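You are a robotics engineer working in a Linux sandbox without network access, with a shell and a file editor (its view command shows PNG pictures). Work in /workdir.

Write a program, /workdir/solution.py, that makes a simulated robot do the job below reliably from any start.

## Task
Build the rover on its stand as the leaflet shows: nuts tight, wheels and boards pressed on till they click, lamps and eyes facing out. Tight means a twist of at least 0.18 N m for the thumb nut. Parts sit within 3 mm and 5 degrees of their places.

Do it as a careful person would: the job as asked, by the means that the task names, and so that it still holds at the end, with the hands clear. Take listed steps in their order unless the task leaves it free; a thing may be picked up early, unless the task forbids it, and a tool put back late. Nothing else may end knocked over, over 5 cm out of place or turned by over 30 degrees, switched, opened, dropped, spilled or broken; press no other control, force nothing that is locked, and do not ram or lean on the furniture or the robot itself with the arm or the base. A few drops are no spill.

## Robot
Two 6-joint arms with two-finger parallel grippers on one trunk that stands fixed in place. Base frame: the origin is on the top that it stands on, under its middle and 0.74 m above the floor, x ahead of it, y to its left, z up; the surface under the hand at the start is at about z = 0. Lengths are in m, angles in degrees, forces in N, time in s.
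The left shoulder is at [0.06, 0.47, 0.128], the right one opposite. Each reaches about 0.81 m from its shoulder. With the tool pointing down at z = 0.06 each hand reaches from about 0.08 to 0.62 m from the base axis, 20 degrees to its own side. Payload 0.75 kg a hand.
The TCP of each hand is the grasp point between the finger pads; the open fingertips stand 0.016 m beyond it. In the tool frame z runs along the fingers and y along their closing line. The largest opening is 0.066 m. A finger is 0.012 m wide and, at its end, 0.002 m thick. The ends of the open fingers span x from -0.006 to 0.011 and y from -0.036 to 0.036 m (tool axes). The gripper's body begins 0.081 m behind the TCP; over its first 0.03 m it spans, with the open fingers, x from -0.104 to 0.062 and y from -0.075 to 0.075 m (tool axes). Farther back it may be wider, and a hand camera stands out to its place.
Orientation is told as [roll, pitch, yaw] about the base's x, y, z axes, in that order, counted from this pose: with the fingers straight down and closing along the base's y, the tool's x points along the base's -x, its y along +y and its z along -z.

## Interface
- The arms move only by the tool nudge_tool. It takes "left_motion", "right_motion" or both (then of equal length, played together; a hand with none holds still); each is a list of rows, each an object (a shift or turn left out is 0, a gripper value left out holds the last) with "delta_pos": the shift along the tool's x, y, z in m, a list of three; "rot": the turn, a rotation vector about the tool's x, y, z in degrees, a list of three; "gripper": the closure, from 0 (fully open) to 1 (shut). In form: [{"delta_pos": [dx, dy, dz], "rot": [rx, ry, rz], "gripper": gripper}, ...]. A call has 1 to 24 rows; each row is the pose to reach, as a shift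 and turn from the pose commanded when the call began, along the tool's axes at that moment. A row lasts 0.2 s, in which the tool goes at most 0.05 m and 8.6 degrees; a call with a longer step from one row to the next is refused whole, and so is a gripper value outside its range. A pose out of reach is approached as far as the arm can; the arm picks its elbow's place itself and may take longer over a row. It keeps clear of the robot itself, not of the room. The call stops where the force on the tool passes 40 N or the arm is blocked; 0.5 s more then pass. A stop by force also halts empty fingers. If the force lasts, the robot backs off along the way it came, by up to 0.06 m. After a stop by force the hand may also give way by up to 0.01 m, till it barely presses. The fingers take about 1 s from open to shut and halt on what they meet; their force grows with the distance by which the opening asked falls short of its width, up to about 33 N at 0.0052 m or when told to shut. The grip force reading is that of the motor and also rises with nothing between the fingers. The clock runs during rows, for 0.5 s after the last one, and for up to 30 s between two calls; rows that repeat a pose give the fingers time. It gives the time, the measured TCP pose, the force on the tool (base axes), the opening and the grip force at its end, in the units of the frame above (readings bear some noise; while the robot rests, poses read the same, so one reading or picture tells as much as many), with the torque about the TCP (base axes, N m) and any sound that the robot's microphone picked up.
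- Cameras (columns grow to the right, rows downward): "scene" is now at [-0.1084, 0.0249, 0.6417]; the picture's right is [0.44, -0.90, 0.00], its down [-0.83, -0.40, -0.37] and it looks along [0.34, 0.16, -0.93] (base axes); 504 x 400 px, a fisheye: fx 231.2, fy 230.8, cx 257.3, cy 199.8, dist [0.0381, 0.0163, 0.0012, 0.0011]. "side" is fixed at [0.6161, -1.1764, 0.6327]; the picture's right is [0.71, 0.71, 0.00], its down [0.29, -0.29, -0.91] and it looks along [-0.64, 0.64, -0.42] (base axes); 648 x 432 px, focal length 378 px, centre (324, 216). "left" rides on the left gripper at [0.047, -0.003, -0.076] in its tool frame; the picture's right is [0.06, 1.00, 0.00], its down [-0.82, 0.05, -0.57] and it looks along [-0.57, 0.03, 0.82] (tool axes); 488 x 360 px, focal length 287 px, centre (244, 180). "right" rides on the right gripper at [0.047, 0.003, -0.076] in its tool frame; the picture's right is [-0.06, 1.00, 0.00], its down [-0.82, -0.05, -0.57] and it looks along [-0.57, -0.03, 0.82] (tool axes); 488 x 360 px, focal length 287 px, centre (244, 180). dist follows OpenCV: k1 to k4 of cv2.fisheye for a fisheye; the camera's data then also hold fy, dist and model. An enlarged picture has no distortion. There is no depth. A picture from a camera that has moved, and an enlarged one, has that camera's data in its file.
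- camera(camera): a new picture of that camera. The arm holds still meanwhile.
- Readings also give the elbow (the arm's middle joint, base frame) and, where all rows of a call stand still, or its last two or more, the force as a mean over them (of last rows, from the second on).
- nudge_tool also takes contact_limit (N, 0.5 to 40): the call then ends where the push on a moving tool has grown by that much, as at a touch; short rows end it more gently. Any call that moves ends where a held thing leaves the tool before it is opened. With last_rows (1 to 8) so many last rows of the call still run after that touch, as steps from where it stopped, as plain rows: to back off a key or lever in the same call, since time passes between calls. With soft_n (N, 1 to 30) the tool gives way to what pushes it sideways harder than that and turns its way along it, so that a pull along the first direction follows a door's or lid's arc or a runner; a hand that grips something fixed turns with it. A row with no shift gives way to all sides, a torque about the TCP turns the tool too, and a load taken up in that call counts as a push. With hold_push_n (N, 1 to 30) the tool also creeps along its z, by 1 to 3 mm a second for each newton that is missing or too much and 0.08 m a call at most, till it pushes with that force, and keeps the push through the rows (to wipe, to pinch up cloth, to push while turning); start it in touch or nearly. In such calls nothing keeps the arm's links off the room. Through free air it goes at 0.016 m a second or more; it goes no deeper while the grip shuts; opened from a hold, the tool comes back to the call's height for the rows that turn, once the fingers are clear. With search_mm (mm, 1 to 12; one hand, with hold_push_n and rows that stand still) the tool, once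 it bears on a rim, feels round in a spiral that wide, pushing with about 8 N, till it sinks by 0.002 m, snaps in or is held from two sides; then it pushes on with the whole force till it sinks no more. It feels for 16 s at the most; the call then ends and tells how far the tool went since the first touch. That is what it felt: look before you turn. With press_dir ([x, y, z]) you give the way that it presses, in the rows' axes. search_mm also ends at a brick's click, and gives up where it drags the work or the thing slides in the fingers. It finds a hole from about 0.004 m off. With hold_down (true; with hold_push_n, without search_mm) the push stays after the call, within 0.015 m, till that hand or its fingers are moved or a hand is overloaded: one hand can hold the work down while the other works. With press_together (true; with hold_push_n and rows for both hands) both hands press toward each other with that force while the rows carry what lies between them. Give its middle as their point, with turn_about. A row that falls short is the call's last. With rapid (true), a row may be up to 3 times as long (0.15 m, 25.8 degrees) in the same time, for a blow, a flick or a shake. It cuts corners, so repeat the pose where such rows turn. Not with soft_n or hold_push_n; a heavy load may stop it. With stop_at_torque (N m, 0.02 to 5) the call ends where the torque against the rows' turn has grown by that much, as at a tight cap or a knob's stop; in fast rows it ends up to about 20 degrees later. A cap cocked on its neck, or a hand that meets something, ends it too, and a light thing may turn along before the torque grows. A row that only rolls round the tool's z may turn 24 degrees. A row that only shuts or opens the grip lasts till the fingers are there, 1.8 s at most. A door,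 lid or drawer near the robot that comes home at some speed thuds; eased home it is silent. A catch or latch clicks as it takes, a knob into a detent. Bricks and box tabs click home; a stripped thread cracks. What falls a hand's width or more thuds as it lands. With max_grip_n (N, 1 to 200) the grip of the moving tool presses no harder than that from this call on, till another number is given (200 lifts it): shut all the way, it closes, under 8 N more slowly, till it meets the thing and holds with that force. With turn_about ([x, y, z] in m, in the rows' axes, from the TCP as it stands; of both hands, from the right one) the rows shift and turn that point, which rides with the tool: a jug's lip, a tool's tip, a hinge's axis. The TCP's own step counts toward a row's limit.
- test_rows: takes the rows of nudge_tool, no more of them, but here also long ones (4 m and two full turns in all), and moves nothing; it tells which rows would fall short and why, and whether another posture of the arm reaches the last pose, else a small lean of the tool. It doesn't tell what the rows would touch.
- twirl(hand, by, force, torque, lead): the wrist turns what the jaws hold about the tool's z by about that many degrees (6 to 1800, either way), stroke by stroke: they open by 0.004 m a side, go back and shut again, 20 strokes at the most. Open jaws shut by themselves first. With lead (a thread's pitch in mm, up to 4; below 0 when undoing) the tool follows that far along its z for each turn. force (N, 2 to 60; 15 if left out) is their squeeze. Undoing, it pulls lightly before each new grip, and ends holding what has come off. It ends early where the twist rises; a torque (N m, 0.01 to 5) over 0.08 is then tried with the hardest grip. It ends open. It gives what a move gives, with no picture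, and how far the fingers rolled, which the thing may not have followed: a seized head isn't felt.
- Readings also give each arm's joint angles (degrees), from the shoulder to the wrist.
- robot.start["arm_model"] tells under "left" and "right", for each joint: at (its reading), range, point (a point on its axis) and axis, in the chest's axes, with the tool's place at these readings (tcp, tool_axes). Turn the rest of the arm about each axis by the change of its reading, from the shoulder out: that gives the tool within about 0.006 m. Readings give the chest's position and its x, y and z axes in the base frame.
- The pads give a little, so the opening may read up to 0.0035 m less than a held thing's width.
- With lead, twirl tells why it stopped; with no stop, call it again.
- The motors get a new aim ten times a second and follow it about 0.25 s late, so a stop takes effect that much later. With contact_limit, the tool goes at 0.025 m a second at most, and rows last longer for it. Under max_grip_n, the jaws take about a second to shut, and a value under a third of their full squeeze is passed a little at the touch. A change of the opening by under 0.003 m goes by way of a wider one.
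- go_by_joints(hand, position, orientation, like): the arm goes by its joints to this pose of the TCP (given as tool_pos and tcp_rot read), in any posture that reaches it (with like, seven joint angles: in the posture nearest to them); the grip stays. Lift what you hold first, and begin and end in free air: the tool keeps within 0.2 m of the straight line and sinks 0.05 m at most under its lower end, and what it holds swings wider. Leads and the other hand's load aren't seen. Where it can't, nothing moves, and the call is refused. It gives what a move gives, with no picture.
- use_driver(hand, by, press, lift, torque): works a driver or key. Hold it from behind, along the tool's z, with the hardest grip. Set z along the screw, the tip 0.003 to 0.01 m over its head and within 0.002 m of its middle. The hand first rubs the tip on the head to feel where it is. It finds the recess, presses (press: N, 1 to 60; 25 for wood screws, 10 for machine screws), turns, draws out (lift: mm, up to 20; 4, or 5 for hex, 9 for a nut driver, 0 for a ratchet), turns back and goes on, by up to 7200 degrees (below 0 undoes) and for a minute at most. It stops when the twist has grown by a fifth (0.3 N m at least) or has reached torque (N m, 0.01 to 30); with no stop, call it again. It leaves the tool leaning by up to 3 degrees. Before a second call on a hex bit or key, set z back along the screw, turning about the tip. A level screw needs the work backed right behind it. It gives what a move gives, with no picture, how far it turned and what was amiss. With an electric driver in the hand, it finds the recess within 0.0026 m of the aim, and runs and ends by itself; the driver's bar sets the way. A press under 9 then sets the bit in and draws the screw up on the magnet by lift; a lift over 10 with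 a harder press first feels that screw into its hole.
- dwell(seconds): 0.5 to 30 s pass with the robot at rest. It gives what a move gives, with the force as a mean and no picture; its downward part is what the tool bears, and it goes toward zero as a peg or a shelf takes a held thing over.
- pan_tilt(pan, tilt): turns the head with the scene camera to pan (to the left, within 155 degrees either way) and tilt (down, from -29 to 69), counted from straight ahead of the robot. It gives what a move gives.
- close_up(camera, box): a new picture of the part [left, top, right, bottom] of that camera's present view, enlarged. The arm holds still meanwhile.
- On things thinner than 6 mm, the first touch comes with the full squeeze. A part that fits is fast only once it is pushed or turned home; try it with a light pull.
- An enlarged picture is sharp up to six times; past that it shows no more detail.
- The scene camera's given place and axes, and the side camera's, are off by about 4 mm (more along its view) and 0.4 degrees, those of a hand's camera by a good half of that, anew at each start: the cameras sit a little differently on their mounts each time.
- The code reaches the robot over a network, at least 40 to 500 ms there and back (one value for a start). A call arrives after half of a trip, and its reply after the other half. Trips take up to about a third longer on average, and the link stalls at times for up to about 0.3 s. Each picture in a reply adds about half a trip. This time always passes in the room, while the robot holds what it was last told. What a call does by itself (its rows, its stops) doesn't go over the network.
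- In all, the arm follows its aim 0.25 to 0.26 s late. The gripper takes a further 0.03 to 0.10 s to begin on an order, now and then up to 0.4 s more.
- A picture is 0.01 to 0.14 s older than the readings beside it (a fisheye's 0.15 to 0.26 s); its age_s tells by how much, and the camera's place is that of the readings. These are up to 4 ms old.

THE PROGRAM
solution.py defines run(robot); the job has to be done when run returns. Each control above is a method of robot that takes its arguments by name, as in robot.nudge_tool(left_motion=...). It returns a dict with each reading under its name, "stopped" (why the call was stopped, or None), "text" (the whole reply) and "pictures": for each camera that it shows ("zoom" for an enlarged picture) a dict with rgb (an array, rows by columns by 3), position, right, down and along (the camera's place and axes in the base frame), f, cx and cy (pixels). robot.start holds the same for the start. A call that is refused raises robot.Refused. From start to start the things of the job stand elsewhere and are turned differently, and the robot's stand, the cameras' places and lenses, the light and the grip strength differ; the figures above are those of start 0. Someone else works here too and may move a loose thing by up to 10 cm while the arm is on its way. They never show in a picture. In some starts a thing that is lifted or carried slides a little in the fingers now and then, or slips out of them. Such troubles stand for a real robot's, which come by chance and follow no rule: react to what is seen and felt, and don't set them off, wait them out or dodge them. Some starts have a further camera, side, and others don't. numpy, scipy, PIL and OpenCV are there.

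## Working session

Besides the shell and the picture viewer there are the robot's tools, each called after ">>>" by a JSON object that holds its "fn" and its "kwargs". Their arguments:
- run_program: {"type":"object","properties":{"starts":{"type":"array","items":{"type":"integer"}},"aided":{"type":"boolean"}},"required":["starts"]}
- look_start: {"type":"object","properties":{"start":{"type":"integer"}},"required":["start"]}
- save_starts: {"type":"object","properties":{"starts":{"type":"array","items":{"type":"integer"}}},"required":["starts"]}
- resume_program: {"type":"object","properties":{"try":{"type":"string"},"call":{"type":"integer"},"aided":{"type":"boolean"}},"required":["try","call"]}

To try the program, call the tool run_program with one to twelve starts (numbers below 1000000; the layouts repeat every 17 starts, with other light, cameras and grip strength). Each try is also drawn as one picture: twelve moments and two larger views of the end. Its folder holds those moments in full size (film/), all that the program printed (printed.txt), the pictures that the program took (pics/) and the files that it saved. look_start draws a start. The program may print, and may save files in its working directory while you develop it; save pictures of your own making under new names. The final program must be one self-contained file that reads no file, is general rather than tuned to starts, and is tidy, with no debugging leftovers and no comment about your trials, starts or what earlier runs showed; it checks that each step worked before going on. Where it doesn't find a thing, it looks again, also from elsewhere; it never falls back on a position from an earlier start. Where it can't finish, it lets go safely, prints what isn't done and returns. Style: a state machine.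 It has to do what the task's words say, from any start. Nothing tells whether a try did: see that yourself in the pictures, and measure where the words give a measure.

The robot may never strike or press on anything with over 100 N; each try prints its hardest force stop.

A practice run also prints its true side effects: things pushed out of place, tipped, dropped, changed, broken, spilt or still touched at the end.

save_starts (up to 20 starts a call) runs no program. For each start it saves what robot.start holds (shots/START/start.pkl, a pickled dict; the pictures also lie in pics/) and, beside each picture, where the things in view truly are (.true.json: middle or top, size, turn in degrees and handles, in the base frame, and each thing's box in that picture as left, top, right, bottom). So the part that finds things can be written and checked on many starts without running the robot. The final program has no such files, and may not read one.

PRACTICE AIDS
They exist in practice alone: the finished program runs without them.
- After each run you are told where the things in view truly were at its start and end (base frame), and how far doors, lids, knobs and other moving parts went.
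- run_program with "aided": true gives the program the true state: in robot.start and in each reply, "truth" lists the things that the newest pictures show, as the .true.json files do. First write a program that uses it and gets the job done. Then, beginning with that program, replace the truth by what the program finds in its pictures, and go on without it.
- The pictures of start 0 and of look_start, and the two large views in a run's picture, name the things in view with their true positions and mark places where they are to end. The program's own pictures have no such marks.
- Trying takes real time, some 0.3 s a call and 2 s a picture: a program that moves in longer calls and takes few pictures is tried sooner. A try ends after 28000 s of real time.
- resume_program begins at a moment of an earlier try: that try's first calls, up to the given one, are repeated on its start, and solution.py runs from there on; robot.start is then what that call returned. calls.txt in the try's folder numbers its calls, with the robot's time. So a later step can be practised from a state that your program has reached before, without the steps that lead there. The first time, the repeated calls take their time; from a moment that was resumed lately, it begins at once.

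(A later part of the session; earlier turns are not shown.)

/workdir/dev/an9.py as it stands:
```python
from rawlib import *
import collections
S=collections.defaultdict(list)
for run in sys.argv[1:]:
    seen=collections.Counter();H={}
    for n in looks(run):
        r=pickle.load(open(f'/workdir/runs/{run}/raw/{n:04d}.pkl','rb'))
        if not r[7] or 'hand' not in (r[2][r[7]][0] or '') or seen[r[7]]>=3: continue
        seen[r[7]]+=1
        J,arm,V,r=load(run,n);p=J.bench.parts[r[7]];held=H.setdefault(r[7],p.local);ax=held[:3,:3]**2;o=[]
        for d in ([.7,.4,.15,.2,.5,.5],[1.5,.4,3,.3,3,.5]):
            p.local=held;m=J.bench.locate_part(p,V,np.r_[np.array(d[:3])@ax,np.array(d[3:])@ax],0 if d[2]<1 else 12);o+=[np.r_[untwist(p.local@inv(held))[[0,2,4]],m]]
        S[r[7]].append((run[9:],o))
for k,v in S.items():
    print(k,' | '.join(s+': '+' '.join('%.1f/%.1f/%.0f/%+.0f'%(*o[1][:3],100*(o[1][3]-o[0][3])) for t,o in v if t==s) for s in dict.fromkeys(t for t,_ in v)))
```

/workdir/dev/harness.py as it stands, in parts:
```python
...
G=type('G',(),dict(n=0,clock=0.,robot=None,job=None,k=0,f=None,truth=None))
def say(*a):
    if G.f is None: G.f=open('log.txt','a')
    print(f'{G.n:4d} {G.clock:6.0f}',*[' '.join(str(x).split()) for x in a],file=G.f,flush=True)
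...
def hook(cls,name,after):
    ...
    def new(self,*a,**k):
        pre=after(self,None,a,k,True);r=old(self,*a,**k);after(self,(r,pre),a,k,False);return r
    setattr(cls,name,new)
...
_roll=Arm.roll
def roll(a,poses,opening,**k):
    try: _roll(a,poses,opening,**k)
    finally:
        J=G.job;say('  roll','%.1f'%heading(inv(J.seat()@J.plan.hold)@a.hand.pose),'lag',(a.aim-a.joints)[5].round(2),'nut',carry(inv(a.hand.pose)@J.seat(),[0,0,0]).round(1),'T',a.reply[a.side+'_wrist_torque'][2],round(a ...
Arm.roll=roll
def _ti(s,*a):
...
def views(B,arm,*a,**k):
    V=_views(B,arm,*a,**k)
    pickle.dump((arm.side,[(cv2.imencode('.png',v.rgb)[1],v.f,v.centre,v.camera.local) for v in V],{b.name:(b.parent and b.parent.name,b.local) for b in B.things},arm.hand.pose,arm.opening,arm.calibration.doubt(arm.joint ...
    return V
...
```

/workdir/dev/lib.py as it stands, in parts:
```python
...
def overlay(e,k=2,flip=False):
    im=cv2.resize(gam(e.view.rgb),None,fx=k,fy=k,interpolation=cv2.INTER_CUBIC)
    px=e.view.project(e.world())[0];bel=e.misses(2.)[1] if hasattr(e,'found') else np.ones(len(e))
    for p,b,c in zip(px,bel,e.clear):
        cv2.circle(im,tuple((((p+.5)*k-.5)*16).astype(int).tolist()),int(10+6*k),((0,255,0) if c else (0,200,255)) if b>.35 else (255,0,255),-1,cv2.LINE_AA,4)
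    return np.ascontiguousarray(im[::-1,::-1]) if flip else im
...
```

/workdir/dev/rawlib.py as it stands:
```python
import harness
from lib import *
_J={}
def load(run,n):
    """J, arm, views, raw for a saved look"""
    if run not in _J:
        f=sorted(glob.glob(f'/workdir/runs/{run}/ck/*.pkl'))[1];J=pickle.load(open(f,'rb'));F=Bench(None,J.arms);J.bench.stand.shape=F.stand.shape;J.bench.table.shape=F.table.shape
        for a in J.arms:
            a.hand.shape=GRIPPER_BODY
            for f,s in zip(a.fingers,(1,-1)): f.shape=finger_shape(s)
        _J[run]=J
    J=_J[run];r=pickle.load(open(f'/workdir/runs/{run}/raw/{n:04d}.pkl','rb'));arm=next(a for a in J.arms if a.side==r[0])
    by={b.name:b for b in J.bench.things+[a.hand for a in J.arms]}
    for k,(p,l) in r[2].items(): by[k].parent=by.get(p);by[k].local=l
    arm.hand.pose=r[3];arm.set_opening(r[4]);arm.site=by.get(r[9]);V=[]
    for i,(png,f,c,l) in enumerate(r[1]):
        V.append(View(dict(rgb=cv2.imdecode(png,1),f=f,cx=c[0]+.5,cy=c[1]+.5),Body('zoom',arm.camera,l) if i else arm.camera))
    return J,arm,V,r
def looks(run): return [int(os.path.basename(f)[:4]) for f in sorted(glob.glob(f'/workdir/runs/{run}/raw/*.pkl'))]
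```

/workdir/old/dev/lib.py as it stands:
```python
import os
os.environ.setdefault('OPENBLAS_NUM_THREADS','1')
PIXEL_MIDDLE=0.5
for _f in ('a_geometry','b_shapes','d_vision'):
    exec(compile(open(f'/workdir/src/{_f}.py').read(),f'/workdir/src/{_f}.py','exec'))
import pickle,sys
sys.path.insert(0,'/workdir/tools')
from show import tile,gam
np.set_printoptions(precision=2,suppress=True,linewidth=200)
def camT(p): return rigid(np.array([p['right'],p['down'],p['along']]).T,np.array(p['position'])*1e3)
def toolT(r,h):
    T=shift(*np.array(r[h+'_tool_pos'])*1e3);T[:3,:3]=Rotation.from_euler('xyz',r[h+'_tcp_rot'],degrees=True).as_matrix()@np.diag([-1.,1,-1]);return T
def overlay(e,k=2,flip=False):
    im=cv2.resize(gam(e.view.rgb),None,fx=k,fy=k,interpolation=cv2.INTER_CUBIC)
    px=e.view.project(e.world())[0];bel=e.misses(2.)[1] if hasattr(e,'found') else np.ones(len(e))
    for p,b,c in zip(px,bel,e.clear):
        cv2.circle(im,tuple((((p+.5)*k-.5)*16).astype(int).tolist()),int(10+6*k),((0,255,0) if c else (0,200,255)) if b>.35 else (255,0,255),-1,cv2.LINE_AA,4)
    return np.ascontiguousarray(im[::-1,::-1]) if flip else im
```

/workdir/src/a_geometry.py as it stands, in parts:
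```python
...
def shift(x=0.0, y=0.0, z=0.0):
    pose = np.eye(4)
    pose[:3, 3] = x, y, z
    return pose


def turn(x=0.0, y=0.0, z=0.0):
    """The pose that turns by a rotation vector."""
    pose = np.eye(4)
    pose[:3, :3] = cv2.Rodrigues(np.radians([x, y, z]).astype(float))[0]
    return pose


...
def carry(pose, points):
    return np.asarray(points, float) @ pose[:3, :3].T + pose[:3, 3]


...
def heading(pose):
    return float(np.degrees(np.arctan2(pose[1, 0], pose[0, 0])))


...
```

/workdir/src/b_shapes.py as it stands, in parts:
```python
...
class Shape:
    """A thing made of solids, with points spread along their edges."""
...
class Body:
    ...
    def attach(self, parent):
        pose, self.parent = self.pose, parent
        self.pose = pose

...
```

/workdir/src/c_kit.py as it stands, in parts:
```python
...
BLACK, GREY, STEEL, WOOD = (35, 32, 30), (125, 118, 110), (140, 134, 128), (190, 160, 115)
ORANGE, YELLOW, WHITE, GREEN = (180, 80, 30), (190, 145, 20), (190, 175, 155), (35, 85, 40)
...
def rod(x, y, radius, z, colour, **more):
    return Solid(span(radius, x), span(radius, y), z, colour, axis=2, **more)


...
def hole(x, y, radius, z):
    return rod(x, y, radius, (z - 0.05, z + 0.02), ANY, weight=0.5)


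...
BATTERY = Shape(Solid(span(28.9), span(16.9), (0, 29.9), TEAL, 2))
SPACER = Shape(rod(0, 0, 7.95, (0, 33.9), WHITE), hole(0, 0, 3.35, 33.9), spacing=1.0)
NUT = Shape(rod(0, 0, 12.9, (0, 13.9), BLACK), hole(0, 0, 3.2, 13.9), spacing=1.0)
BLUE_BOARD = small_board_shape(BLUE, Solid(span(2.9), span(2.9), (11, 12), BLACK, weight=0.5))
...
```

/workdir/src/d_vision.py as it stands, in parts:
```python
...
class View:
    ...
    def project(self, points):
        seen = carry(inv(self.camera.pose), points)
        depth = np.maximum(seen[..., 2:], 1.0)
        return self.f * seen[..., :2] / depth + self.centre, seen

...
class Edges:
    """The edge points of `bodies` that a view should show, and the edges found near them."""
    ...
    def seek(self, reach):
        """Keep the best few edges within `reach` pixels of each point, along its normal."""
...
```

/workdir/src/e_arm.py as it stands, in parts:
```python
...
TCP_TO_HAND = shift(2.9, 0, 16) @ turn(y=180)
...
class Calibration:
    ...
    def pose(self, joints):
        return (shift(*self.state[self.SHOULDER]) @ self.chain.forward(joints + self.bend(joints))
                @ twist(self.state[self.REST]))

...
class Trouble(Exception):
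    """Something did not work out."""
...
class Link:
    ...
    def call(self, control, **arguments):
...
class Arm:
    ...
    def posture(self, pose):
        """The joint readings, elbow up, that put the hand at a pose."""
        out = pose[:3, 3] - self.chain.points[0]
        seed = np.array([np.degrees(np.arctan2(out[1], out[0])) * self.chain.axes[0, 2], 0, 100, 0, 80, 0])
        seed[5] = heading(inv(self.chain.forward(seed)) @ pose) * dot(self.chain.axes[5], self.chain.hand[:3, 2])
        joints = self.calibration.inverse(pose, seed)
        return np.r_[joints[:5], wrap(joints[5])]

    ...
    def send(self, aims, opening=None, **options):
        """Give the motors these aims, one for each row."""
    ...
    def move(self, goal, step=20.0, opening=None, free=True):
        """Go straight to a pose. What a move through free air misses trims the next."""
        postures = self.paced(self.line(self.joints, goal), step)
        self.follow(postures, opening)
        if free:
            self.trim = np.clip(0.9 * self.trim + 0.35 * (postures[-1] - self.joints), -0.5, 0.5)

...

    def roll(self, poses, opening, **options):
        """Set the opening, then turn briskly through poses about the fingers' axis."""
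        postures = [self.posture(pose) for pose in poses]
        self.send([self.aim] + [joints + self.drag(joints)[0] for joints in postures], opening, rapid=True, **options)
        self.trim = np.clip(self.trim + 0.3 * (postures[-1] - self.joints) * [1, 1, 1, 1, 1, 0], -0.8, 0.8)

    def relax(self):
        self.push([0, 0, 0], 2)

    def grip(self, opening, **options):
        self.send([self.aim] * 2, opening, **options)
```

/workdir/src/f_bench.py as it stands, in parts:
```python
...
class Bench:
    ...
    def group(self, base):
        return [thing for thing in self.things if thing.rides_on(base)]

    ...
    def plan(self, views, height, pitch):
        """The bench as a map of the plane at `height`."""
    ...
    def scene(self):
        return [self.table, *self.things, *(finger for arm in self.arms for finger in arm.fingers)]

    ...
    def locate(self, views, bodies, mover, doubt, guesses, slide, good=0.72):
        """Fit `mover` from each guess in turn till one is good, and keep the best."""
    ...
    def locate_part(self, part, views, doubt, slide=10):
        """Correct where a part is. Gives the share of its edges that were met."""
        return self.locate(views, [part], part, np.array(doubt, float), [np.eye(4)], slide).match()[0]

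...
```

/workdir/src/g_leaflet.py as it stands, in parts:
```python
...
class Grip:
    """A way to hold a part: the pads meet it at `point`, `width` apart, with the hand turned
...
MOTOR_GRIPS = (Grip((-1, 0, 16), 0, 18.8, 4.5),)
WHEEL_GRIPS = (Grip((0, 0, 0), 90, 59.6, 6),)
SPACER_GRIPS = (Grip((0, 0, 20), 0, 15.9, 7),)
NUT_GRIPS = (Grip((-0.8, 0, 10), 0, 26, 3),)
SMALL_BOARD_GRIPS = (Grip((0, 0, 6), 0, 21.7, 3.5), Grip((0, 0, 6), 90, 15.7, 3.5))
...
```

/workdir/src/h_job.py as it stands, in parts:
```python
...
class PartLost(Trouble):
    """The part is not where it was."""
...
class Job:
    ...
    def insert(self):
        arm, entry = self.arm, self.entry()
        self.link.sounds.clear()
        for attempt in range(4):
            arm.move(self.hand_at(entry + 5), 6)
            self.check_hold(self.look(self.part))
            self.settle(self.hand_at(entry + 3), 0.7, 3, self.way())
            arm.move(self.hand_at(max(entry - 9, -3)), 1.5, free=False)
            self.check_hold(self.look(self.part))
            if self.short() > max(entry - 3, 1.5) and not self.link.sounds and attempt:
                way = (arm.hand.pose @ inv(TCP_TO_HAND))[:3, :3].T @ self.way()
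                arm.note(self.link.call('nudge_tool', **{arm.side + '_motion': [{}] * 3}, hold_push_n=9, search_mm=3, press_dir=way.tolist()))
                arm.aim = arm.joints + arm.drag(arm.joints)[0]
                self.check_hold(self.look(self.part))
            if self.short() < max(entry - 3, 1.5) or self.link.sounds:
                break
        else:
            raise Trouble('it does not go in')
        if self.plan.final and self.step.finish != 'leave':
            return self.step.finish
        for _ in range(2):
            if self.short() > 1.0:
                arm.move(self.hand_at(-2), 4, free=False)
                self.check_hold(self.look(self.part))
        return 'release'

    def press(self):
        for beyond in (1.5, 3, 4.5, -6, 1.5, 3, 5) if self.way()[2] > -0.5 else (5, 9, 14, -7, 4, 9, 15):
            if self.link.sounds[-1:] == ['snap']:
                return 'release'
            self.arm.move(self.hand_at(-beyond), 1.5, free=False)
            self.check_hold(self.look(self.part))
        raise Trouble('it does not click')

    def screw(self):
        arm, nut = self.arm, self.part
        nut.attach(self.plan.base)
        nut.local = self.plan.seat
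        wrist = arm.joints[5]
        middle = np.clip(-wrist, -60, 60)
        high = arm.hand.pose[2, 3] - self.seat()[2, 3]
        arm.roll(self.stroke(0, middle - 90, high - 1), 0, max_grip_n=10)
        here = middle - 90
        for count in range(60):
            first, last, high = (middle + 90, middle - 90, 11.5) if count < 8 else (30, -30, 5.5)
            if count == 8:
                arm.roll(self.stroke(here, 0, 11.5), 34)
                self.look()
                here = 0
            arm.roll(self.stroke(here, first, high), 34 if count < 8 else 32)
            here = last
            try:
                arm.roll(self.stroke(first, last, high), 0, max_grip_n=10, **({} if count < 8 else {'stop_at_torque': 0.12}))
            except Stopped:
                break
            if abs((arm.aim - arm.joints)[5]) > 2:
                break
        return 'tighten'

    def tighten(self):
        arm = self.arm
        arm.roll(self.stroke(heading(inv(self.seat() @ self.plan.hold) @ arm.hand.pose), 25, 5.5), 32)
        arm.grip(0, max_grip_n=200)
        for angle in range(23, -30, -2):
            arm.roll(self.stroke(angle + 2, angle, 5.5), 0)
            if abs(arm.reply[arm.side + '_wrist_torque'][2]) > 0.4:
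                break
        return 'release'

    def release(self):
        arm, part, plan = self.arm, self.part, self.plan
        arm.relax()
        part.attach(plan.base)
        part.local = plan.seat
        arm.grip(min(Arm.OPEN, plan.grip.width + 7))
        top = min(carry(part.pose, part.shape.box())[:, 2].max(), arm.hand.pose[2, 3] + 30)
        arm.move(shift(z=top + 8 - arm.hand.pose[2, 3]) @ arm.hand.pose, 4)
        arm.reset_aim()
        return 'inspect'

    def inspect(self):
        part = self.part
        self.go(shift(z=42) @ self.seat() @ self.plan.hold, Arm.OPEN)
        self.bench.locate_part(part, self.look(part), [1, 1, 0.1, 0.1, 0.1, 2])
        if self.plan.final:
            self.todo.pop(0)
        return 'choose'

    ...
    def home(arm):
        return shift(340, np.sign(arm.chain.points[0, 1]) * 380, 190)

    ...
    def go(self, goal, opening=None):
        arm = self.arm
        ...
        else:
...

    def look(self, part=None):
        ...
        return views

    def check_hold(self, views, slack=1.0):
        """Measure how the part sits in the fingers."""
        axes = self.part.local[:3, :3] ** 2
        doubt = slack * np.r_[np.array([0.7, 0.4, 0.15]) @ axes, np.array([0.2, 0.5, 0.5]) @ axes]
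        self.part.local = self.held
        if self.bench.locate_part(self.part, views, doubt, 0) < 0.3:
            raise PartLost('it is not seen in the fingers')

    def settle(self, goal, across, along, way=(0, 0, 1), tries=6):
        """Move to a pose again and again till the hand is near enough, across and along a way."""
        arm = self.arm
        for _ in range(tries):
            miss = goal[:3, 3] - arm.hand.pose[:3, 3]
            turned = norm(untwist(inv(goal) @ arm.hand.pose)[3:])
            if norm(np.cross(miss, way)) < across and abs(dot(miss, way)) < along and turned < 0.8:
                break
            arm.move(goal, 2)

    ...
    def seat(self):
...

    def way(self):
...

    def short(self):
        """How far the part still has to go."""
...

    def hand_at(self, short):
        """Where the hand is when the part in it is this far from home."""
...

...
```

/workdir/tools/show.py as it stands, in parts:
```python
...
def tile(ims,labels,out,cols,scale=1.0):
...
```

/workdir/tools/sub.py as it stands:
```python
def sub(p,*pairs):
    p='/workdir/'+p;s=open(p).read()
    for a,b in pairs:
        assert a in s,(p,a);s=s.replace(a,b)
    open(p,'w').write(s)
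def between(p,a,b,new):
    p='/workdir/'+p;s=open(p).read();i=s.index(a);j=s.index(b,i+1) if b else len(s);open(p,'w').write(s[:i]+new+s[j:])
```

```bash
cd /workdir && python3 - <<'E'
import sys;sys.path.insert(0,'tools')
from sub import *
sub('dev/harness.py',("        pre=after(self,None,a,k,True);r=","        if G.job is None: return old(self,*a,**k)\n        pre=after(self,None,a,k,True);r="))
E
cd dev; (python3 an9.py 017_start3 017_start4 017_start5 > ../tmp/o1 2>&1 &  python3 an9.py 017_start6 017_start8 > ../tmp/o2 2>&1; wait); cat ../tmp/o1 ../tmp/o2 | sed 's/-0\.0/0/g; s/\b0\././g; s/-0\//0\//g' | sort
```

```text
battery 5: .6/-.1/-1/+0 .4/.6/1/-1 .1/.7/-1/-1
battery 6: .5/.1/0/+0 .2/.5/1/-0 0/.7/0/-1 | 8: -.1/.1/1/+1 -.4/.5/1/+1 -.4/.4/1/-1
chassis 3: .5/.2/0/+0 .4/.2/0/+0 .5/.2/0/-0 | 4: .3/.1/0/+0 .3/.3/0/-0 .4/.3/0/+0 | 5: .4/.6/0/+1 .3/.5/0/+0 .4/.5/0/+0
chassis 6: 0/.0/0/+0 .0/.0/0/+0 .0/.1/0/+0 | 8: .2/.1/0/+0 .2/.1/0/+0 .2/.1/0/+0
computer 5: -.6/.5/1/-0 -.5/.5/0/-0 -.5/.6/0/-0
computer 6: .2/.6/1/+0 .0/.9/0/-1 .1/.9/0/+0 | 8: -.4/.2/1/-0 -.5/.4/0/-0 -.5/.3/0/-0
deck 5: .1/-.1/0/+0 .2/-.1/0/-0 .2/.1/0/-0
deck 6: .1/-.1/0/-0 -.1/.1/0/-0 0/0/0/-0 | 8: .3/-.2/0/-0 .1/-.2/0/-0 .4/-.2/0/-2
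front nut 5: 1.9/-3.0/-3/+3 1.8/-3.0/-3/+8 1.2/-1.9/-1/+8
front nut 6: 1.0/-1.9/-1/+4 2.2/-3.5/-2/+28 2.0/-3.2/-1/+20 | 8: .6/-.5/0/-1 2.3/-3.1/-4/+13 1.1/-1.3/-1/+5
front spacer 5: -.7/2.2/-1/-2 -.6/1.6/0/+0 -.5/1.5/0/+1
front spacer 6: -.2/.7/0/-1 -.2/.3/0/+0 -.2/.3/0/+0 | 8: -.3/1.3/0/+3 -.2/.9/0/+1 -.2/.8/0/+1
green board 5: .0/-.3/0/+1 0/-.2/0/+0 -.1/.0/0/+0
green board 6: .3/-.4/0/+0 .4/-.6/-1/+1 .4/-.7/-1/+1 | 8: .5/-.6/-1/+0 .5/-.7/-1/+1 .5/-.8/-1/+1
left motor 3: -.1/.2/0/-0 .1/-1.0/0/+1 -.2/.7/1/-0 | 4: -.3/.1/0/+0 .0/.0/0/+0 .0/.0/0/+0 | 5: -.2/.0/0/+0 -.6/2.8/0/+1 -.3/.2/1/-1
left motor 6: -.1/.2/0/+0 -.4/.4/1/-0 0/.0/0/+0 | 8: .0/.2/0/+0 .1/-.3/0/+0 .0/.0/0/+0
left wheel 4: .3/.3/0/+1 -.9/.7/1/+1 0/.0/0/+0 | 5: .2/0/0/+0 -.9/.3/1/-0 .0/.0/0/+0
left wheel 6: -.6/.4/0/+0 -.6/.2/0/+0 -.6/.3/0/+0 | 8: -.7/.3/0/+1 -.6/.2/0/+0 -.6/.2/-1/+0
rear nut 5: .8/-1.5/0/-1 1.1/-2.5/-1/+12 .6/-1.7/0/+1
rear nut 6: .8/-1.2/0/+4 .8/-1.3/0/+5 .6/-.9/0/+1 | 8: .1/-.7/1/-1 1.0/-2.2/-1/+8 .3/-1.2/0/+0
rear spacer 5: -.5/1.8/-1/-2 -.6/1.7/-1/-1 -.4/1.4/-1/-1
rear spacer 6: -.5/.6/0/-1 -.3/.5/0/+0 -.4/.3/0/-0 | 8: -.8/1.7/-1/-3 -.5/.7/-1/-3 -.5/.5/0/-3
right motor 3: .1/-.1/0/+1 .0/.0/0/+0 .0/.0/0/+0 | 4: -.2/-.1/0/-0 .2/-2.5/1/+10 -.3/-.5/0/-0 | 5: 0/.0/0/+0 .6/.7/0/+2 0/.0/0/+0
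right motor 6: 0/-.4/0/+0 .3/-.8/1/+1 .2/-1.1/1/+3 | 8: .1/-.4/-1/+1 .5/-.4/2/+3 .8/-1.2/1/+28
right wheel 3: -.3/-.1/0/-0 -.3/-3.2/0/+22 -.3/-3.3/0/+28 | 4: -.5/.4/0/+1 -1.1/.6/1/+1 0/.0/0/+0 | 5: .1/.1/0/+0 0/.2/0/+0 0/.2/0/+0
right wheel 6: -.5/.3/-1/+0 -1.5/.4/1/-0 0/.0/0/+0 | 8: -.5/.5/0/+1 -1.3/.6/1/+1 .0/.0/0/+0
```

```bash
cd /workdir && python3 - <<'E'
import sys;sys.path.insert(0,'tools')
from sub import *
sub('dev/rawlib.py',("    arm.hand.pose=r[3]","    for a in J.arms: a.hand.pose=J.home(a)\n    arm.hand.pose=r[3]"))
E
ls runs/017_start6/ov | grep -E "front-nut_(take|bring|approach)|right-motor_(take|bring)|rear-spacer_(take|bring)" | tr '\n' ' '; cat > dev/an10.py <<'E'
from rawlib import *
ims=[]
for run,n in [x.split(':') for x in sys.argv[1:]]:
    J,arm,V,r=load(run,int(n));p=J.bench.parts[r[7]];v=V[-1]
    if p.parent is arm.hand:
        ax=p.local[:3,:3]**2;J.bench.locate_part(p,V,np.r_[np.array([.7,.4,.15])@ax,np.array([.2,.5,.5])@ax],0)
    else: J.bench.locate(V,J.bench.group(arm.site),arm.hand,np.array([3,3,2,.4,.4,.5]),[np.eye(4)],20);J.bench.locate_part(p,V,[2,2,.3,.2,.2,3])
    e=Edges(v,[p],J.bench.scene());e.seek(3);im=overlay(e,2,False);c=(v.project(carry(p.pose,(p.shape.lo+p.shape.hi)/2))[0]*2).astype(int)
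    im=np.pad(im,((330,330),(330,330),(0,0)))[c[1]:c[1]+660,c[0]+90:c[0]+570];ims.append(im[::-1,::-1])
tile(ims,sys.argv[1:],'/workdir/tmp/a.png',3,1)
E
```

```text
0058_right-motor_take.jpg 0062_right-motor_take.jpg 0063_right-motor_take.jpg 0065_right-motor_bring.jpg 0066_right-motor_bring.jpg 0216_rear-spacer_take.jpg 0220_rear-spacer_take.jpg 0221_rear-spacer_take.jpg 0223_rear-spacer_bring.jpg 0224_rear-spacer_bring.jpg 0427_front-nut_approach.jpg 0428_front-nut_approach.jpg 0430_front-nut_take.jpg 0436_front-nut_take.jpg 0437_front-nut_take.jpg 0439_front-nut_bring.jpg 0440_front-nut_bring.jpg 
```

```bash
cd /workdir/dev && python3 an10.py 017_start6:428 017_start6:440 017_start6:224
```

```text
(no output)
```

View /workdir/tmp/a.png

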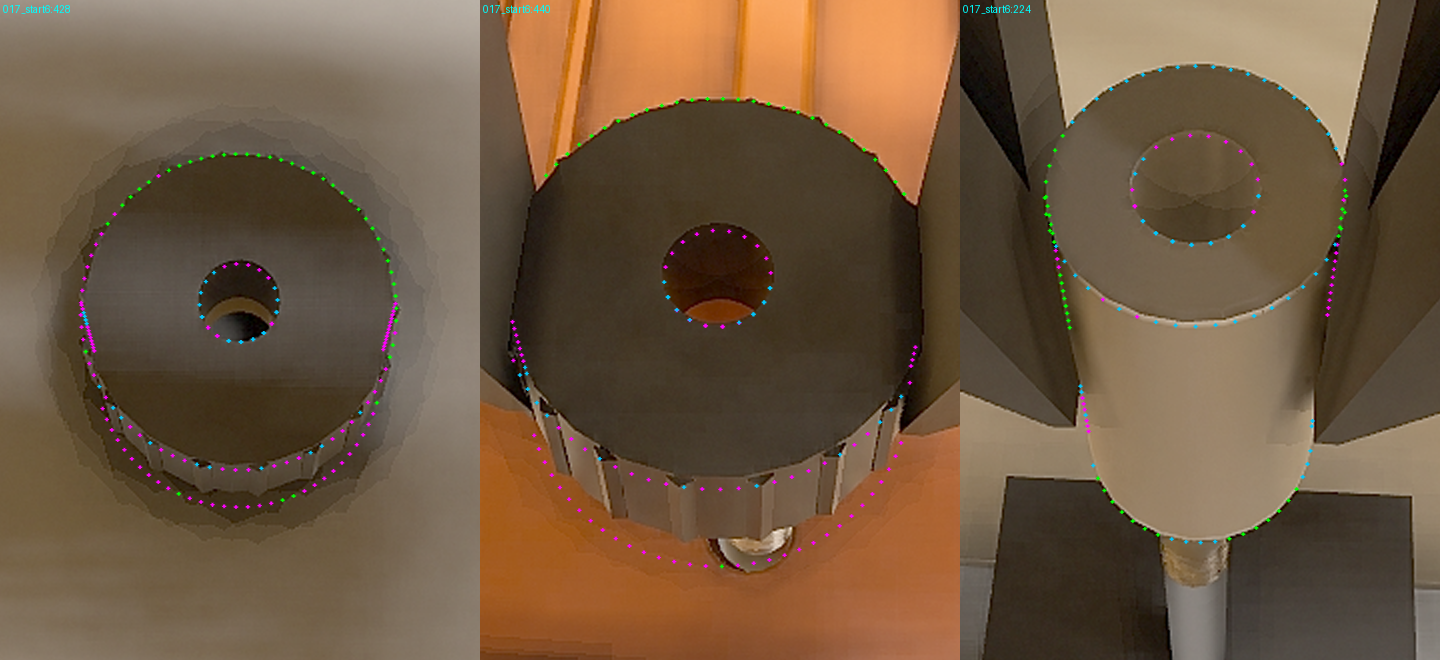

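```bash
cd /workdir && python3 - <<'E'
import sys;sys.path.insert(0,'tools')
from sub import *
sub('src/c_kit.py',("rod(0, 0, 7.95, (0, 33.9), WHITE), hole(0, 0, 3.35, 33.9)","rod(0, 0, 8.03, (0, 34), WHITE), hole(0, 0, 3.4, 34)"),
("NUT = Shape(rod(0, 0, 12.9, (0, 13.9), BLACK), hole(0, 0, 3.2, 13.9), spacing=1.0)","NUT = Shape(rod(0, 0, 12.6, (4, 14), BLACK), rod(0, 0, 7, (0, 4), BLACK, weight=0), hole(0, 0, 3.3, 14), spacing=1.0)"))
E
cd dev; (python3 an9.py 017_start4 017_start5 > ../tmp/o1 2>&1 &  python3 an9.py 017_start6 017_start8 > ../tmp/o2 2>&1; wait); cat ../tmp/o1 ../tmp/o2 | sed 's/-0\.0/0/g; s/\b0\././g; s/-0\//0\//g' | sort | grep -E "nut|spacer|motor|wheel"
```

```text
front nut 5: -.7/1.2/0/+3 -.5/.8/0/+3 -.5/1.0/0/+6
front nut 6: -.7/1.0/1/-0 -.3/.4/2/+2 -.2/.4/2/+3 | 8: .1/.7/0/+1 -.2/1.0/0/+6 -.3/1.1/0/+6
front spacer 5: -.3/1.4/-1/-3 -.1/.7/0/-2 -.1/.5/0/-1
front spacer 6: .2/-.3/0/+0 .2/-.5/0/+0 .2/-.5/0/-0 | 8: .2/.4/0/+1 .2/.0/0/+0 .2/-.1/0/+0
left motor 4: -.3/.1/0/+0 -.5/.1/0/+1 -.5/.6/1/-0 | 5: -.2/.0/0/+0 -.2/.0/1/+0 -.3/.5/1/+2
left motor 6: -.1/.2/0/+0 -.3/.4/0/+1 -.3/.9/1/-1 | 8: .0/.2/0/+0 -.2/-.1/0/+0 -.2/.5/1/-1
left wheel 4: .3/.3/0/+1 .3/.2/0/+0 .4/-2.7/0/+23 | 5: .2/0/0/+0 .1/-.1/0/-0 .1/.0/0/+0
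left wheel 6: -.6/.4/0/+0 -.6/.3/0/+0 -.6/.3/0/+0 | 8: -.7/.3/0/+1 -.6/.2/0/+0 -.6/.2/-1/+0
rear nut 5: -.6/.9/0/+1 -.5/.3/0/+1 -.5/.4/0/+1
rear nut 6: -.9/1.6/1/+7 -.3/.8/0/+5 -.6/1.1/1/+4 | 8: -.4/.4/0/+0 -.3/.0/-1/+0 0/-.4/-1/+1
rear spacer 5: 0/.9/-1/-3 -.2/.8/-1/-4 .1/.3/0/-2
rear spacer 6: -.1/-.2/0/+0 .1/-.4/0/+0 .0/-.7/0/+0 | 8: -.4/.9/-1/-2 -.1/-.3/0/+1 .1/-.6/0/+3
right motor 4: -.2/-.1/0/-0 -.2/-2.0/0/+17 -.3/-2.0/0/+14 | 5: 0/.0/0/+0 -.1/.2/0/+0 -.1/.5/0/+1
right motor 6: 0/-.4/0/+0 -.3/-.3/0/+2 -.3/.0/-1/+2 | 8: .1/-.4/-1/+1 -.2/-.1/-1/+2 -.1/.3/0/-0
right wheel 4: -.5/.4/0/+1 -.3/.4/0/+0 -.4/.3/0/+0 | 5: .1/.1/0/+0 0/.2/0/+0 0/.2/0/+0
right wheel 6: -.5/.3/-1/+0 -.4/.1/-1/+0 -.4/.2/-1/+0 | 8: -.5/.5/0/+1 -.4/.3/0/+0 -.4/.3/0/-0
```

View /workdir/start0/pics/000_side.png

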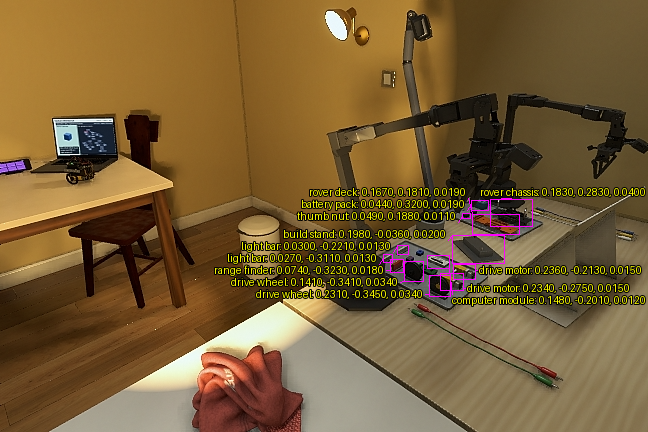

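```bash
cd /workdir && cp -r src old/src_ctx3 && python3 - <<'E'
import sys;sys.path.insert(0,'tools')
from sub import *
sub('src/c_kit.py',("rod(0, 0, 12.6, (4, 14)","rod(0, 0, 12.67, (4, 14)"))
sub('src/g_leaflet.py',("Grip((-0.8, 0, 10), 0, 26, 3)","Grip((-2.9, 0, 10), 0, 25.6, 4)"),("Grip((0, 0, 0), 90, 59.6, 6)","Grip((0, 0, 0), 90, 59.6, 9)"))
between('src/e_arm.py',"    def roll(self, poses","    def relax",'''    def roll(self, wrist, opening, **options):
        """Set the opening, then turn the last joint alone to an angle."""
        aims = np.linspace(self.aim, np.r_[self.aim[:5], wrist], 2 + int(abs(wrist - self.aim[5]) / 23))
        self.send(aims, opening, rapid=True, **options)

    def can_roll(self, wrist):
        rows = [{'rot': [0, 0, float(self.aim[5] - angle)]} for angle in np.linspace(self.aim[5], wrist, 7)[1:]]
        return 'fall short' not in self.link.call('test_rows', **{self.side + '_motion': rows})['text']

''')
between('src/h_job.py',"    def screw(self):","    def release",'''    def screw(self):
        arm, nut = self.arm, self.part
        nut.attach(self.plan.base)
        arm.relax()
        arm.grip(34)
        middle = float(np.clip(arm.joints[5], -80, 80))
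        for count in range(30):
            if count % 4 == 0:
                arm.roll(middle, 34)
                self.bench.locate_part(nut, self.look(nut), [0.3, 0.3, 2, 0.1, 0.1, 0.1])
                self.straddle(10)
                print(count, self.short(), arm.can_roll(middle + 90), arm.can_roll(middle - 90))
            arm.roll(middle + 90, 34)
            if count == 0:
                self.bench.locate_part(nut, self.bench.views(arm, nut.pose[:3, 3]), [2, 2, 0.3, 0.1, 0.1, 0.1])
            arm.roll(middle - 90, 0, max_grip_n=10)
            if count == 0:
                self.bench.locate_part(nut, self.bench.views(arm, nut.pose[:3, 3]), [2, 2, 0.3, 0.1, 0.1, 0.1])
            nut.local = shift(z=-min(0.46, max(0, self.short()))) @ nut.local
            if abs((arm.aim - arm.joints)[5]) > 1.1:
                break
        return 'tighten'

    def straddle(self, height):
        arm = self.arm
        goal = shift(*self.seat()[:3, 3]) @ turn(z=heading(arm.hand.pose)) @ shift(-TCP_TO_HAND[0, 3], 0, height)
        self.settle(goal, 0.8, 0.7, tries=8)
        arm.relax()

    def tighten(self):
        arm = self.arm
        middle = float(np.clip(arm.posture(self.seat() @ self.plan.hold)[5], -80, 80))
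        arm.roll(middle + 25, 34)
        arm.grip(0, max_grip_n=200)
        for angle in range(21, -30, -4):
            arm.roll(middle + angle, 0)
            self.bench.views(arm)
            if abs(arm.reply[arm.side + '_wrist_torque'][2]) > 0.4:
                break
        return 'release'

''')
between('src/h_job.py',"    def press(self):","    def screw",'''    def press(self):
        for beyond in (1.5, 3, 4.5, -6, 1.5, 3, 5) if self.way()[2] > -0.5 else (5, 9, 14, -7, 4, 9, 15):
            if 'snap' in self.link.sounds:
                return 'release'
            self.arm.move(self.hand_at(-beyond), 1.5, free=False)
            self.check_hold(self.look(self.part))
        raise Trouble('it does not click')

    def tamp(self):
        arm, part = self.arm, self.part
        top = shift(*carry(self.seat(), (0, 0, 11.5))) @ turn(z=heading(arm.hand.pose))
        for beyond in (4, 10):
            arm.move(shift(z=8) @ top, 6, opening=0)
            self.look(part)
            self.settle(shift(z=5) @ top, 1.5, 3)
            arm.move(shift(z=-beyond) @ top, 1.5, free=False)
            self.look(part)
        arm.move(shift(z=12) @ top, 4)
        self.link.sounds.clear()
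        return 'inspect'

''')
sub('src/h_job.py',("""        if self.plan.final:
            self.todo.pop(0)""","""        if 'pop' in self.link.sounds:
            return 'tamp'
        if self.plan.final:
            self.todo.pop(0)"""))
between('src/h_job.py',"    def check_hold","    def settle",'''    def check_hold(self, views):
        """Measure how the part sits in the fingers, and whether it has slid in them."""
        part, axes, tried = self.part, self.held[:3, :3] ** 2, []
        for doubt, slide in (([[0.7, 0.4, 0.15], [0.2, 0.5, 0.5]], 0), ([[1.5, 0.4, 3], [0.3, 3, 0.5]], 14)):
            part.local = self.held
            tried.append((self.bench.locate_part(part, views, np.ravel(doubt @ axes), slide), part.local))
        (share, kept), (slid_share, slid) = tried
        if slid_share > share + (0.0 if (slid - self.held)[2, 3] < -1.4 else 0.1):
            part.local = self.held = slid
        else:
            part.local = kept
        if max(share, slid_share) < 0.3:
            raise PartLost('it is not seen in the fingers')

''')
sub('src/h_job.py',("not self.link.sounds and attempt:","not self.link.sounds and attempt and self.way()[2] < -0.5:"))
between('dev/harness.py',"def roll(a,poses","Arm.roll=roll",'''def roll(a,w,opening,**k):
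    try: _roll(a,w,opening,**k)
    finally:
        J=G.job;say('  roll','%.1f'%a.joints[5],'lag',(a.aim-a.joints)[5].round(2),'axis',(carry(a.hand.pose,[2.9,0,0])-J.seat()[:3,3]).round(1),'T',a.reply[a.side+'_wrist_torque'][2],round(a.opening,1))
''')
E
cat > solution.py <<'E'
import sys,os,dataclasses
sys.path.insert(0,'/workdir/dev')
import harness
from lib import shift
S=int(os.getcwd().split('start')[-1])
def prep(J):
    keep=['chassis','rear spacer','front spacer','deck']+(['front nut','range finder'] if S%2 else ['computer','green board','purple board','blue board','range finder'])
    J.todo=[s for s in J.todo if s.part in keep]
    if S in(12,14): J.todo=[dataclasses.replace(s,seat=shift(y=.6)@s.seat) if s.part==('green board' if S==12 else 'purple board') else s for s in J.todo]
def run(robot): harness.go(robot,prep=prep)
E
python3 -c "
import sys;sys.path.insert(0,'dev')
import harness"
```

```text
(no output)
```

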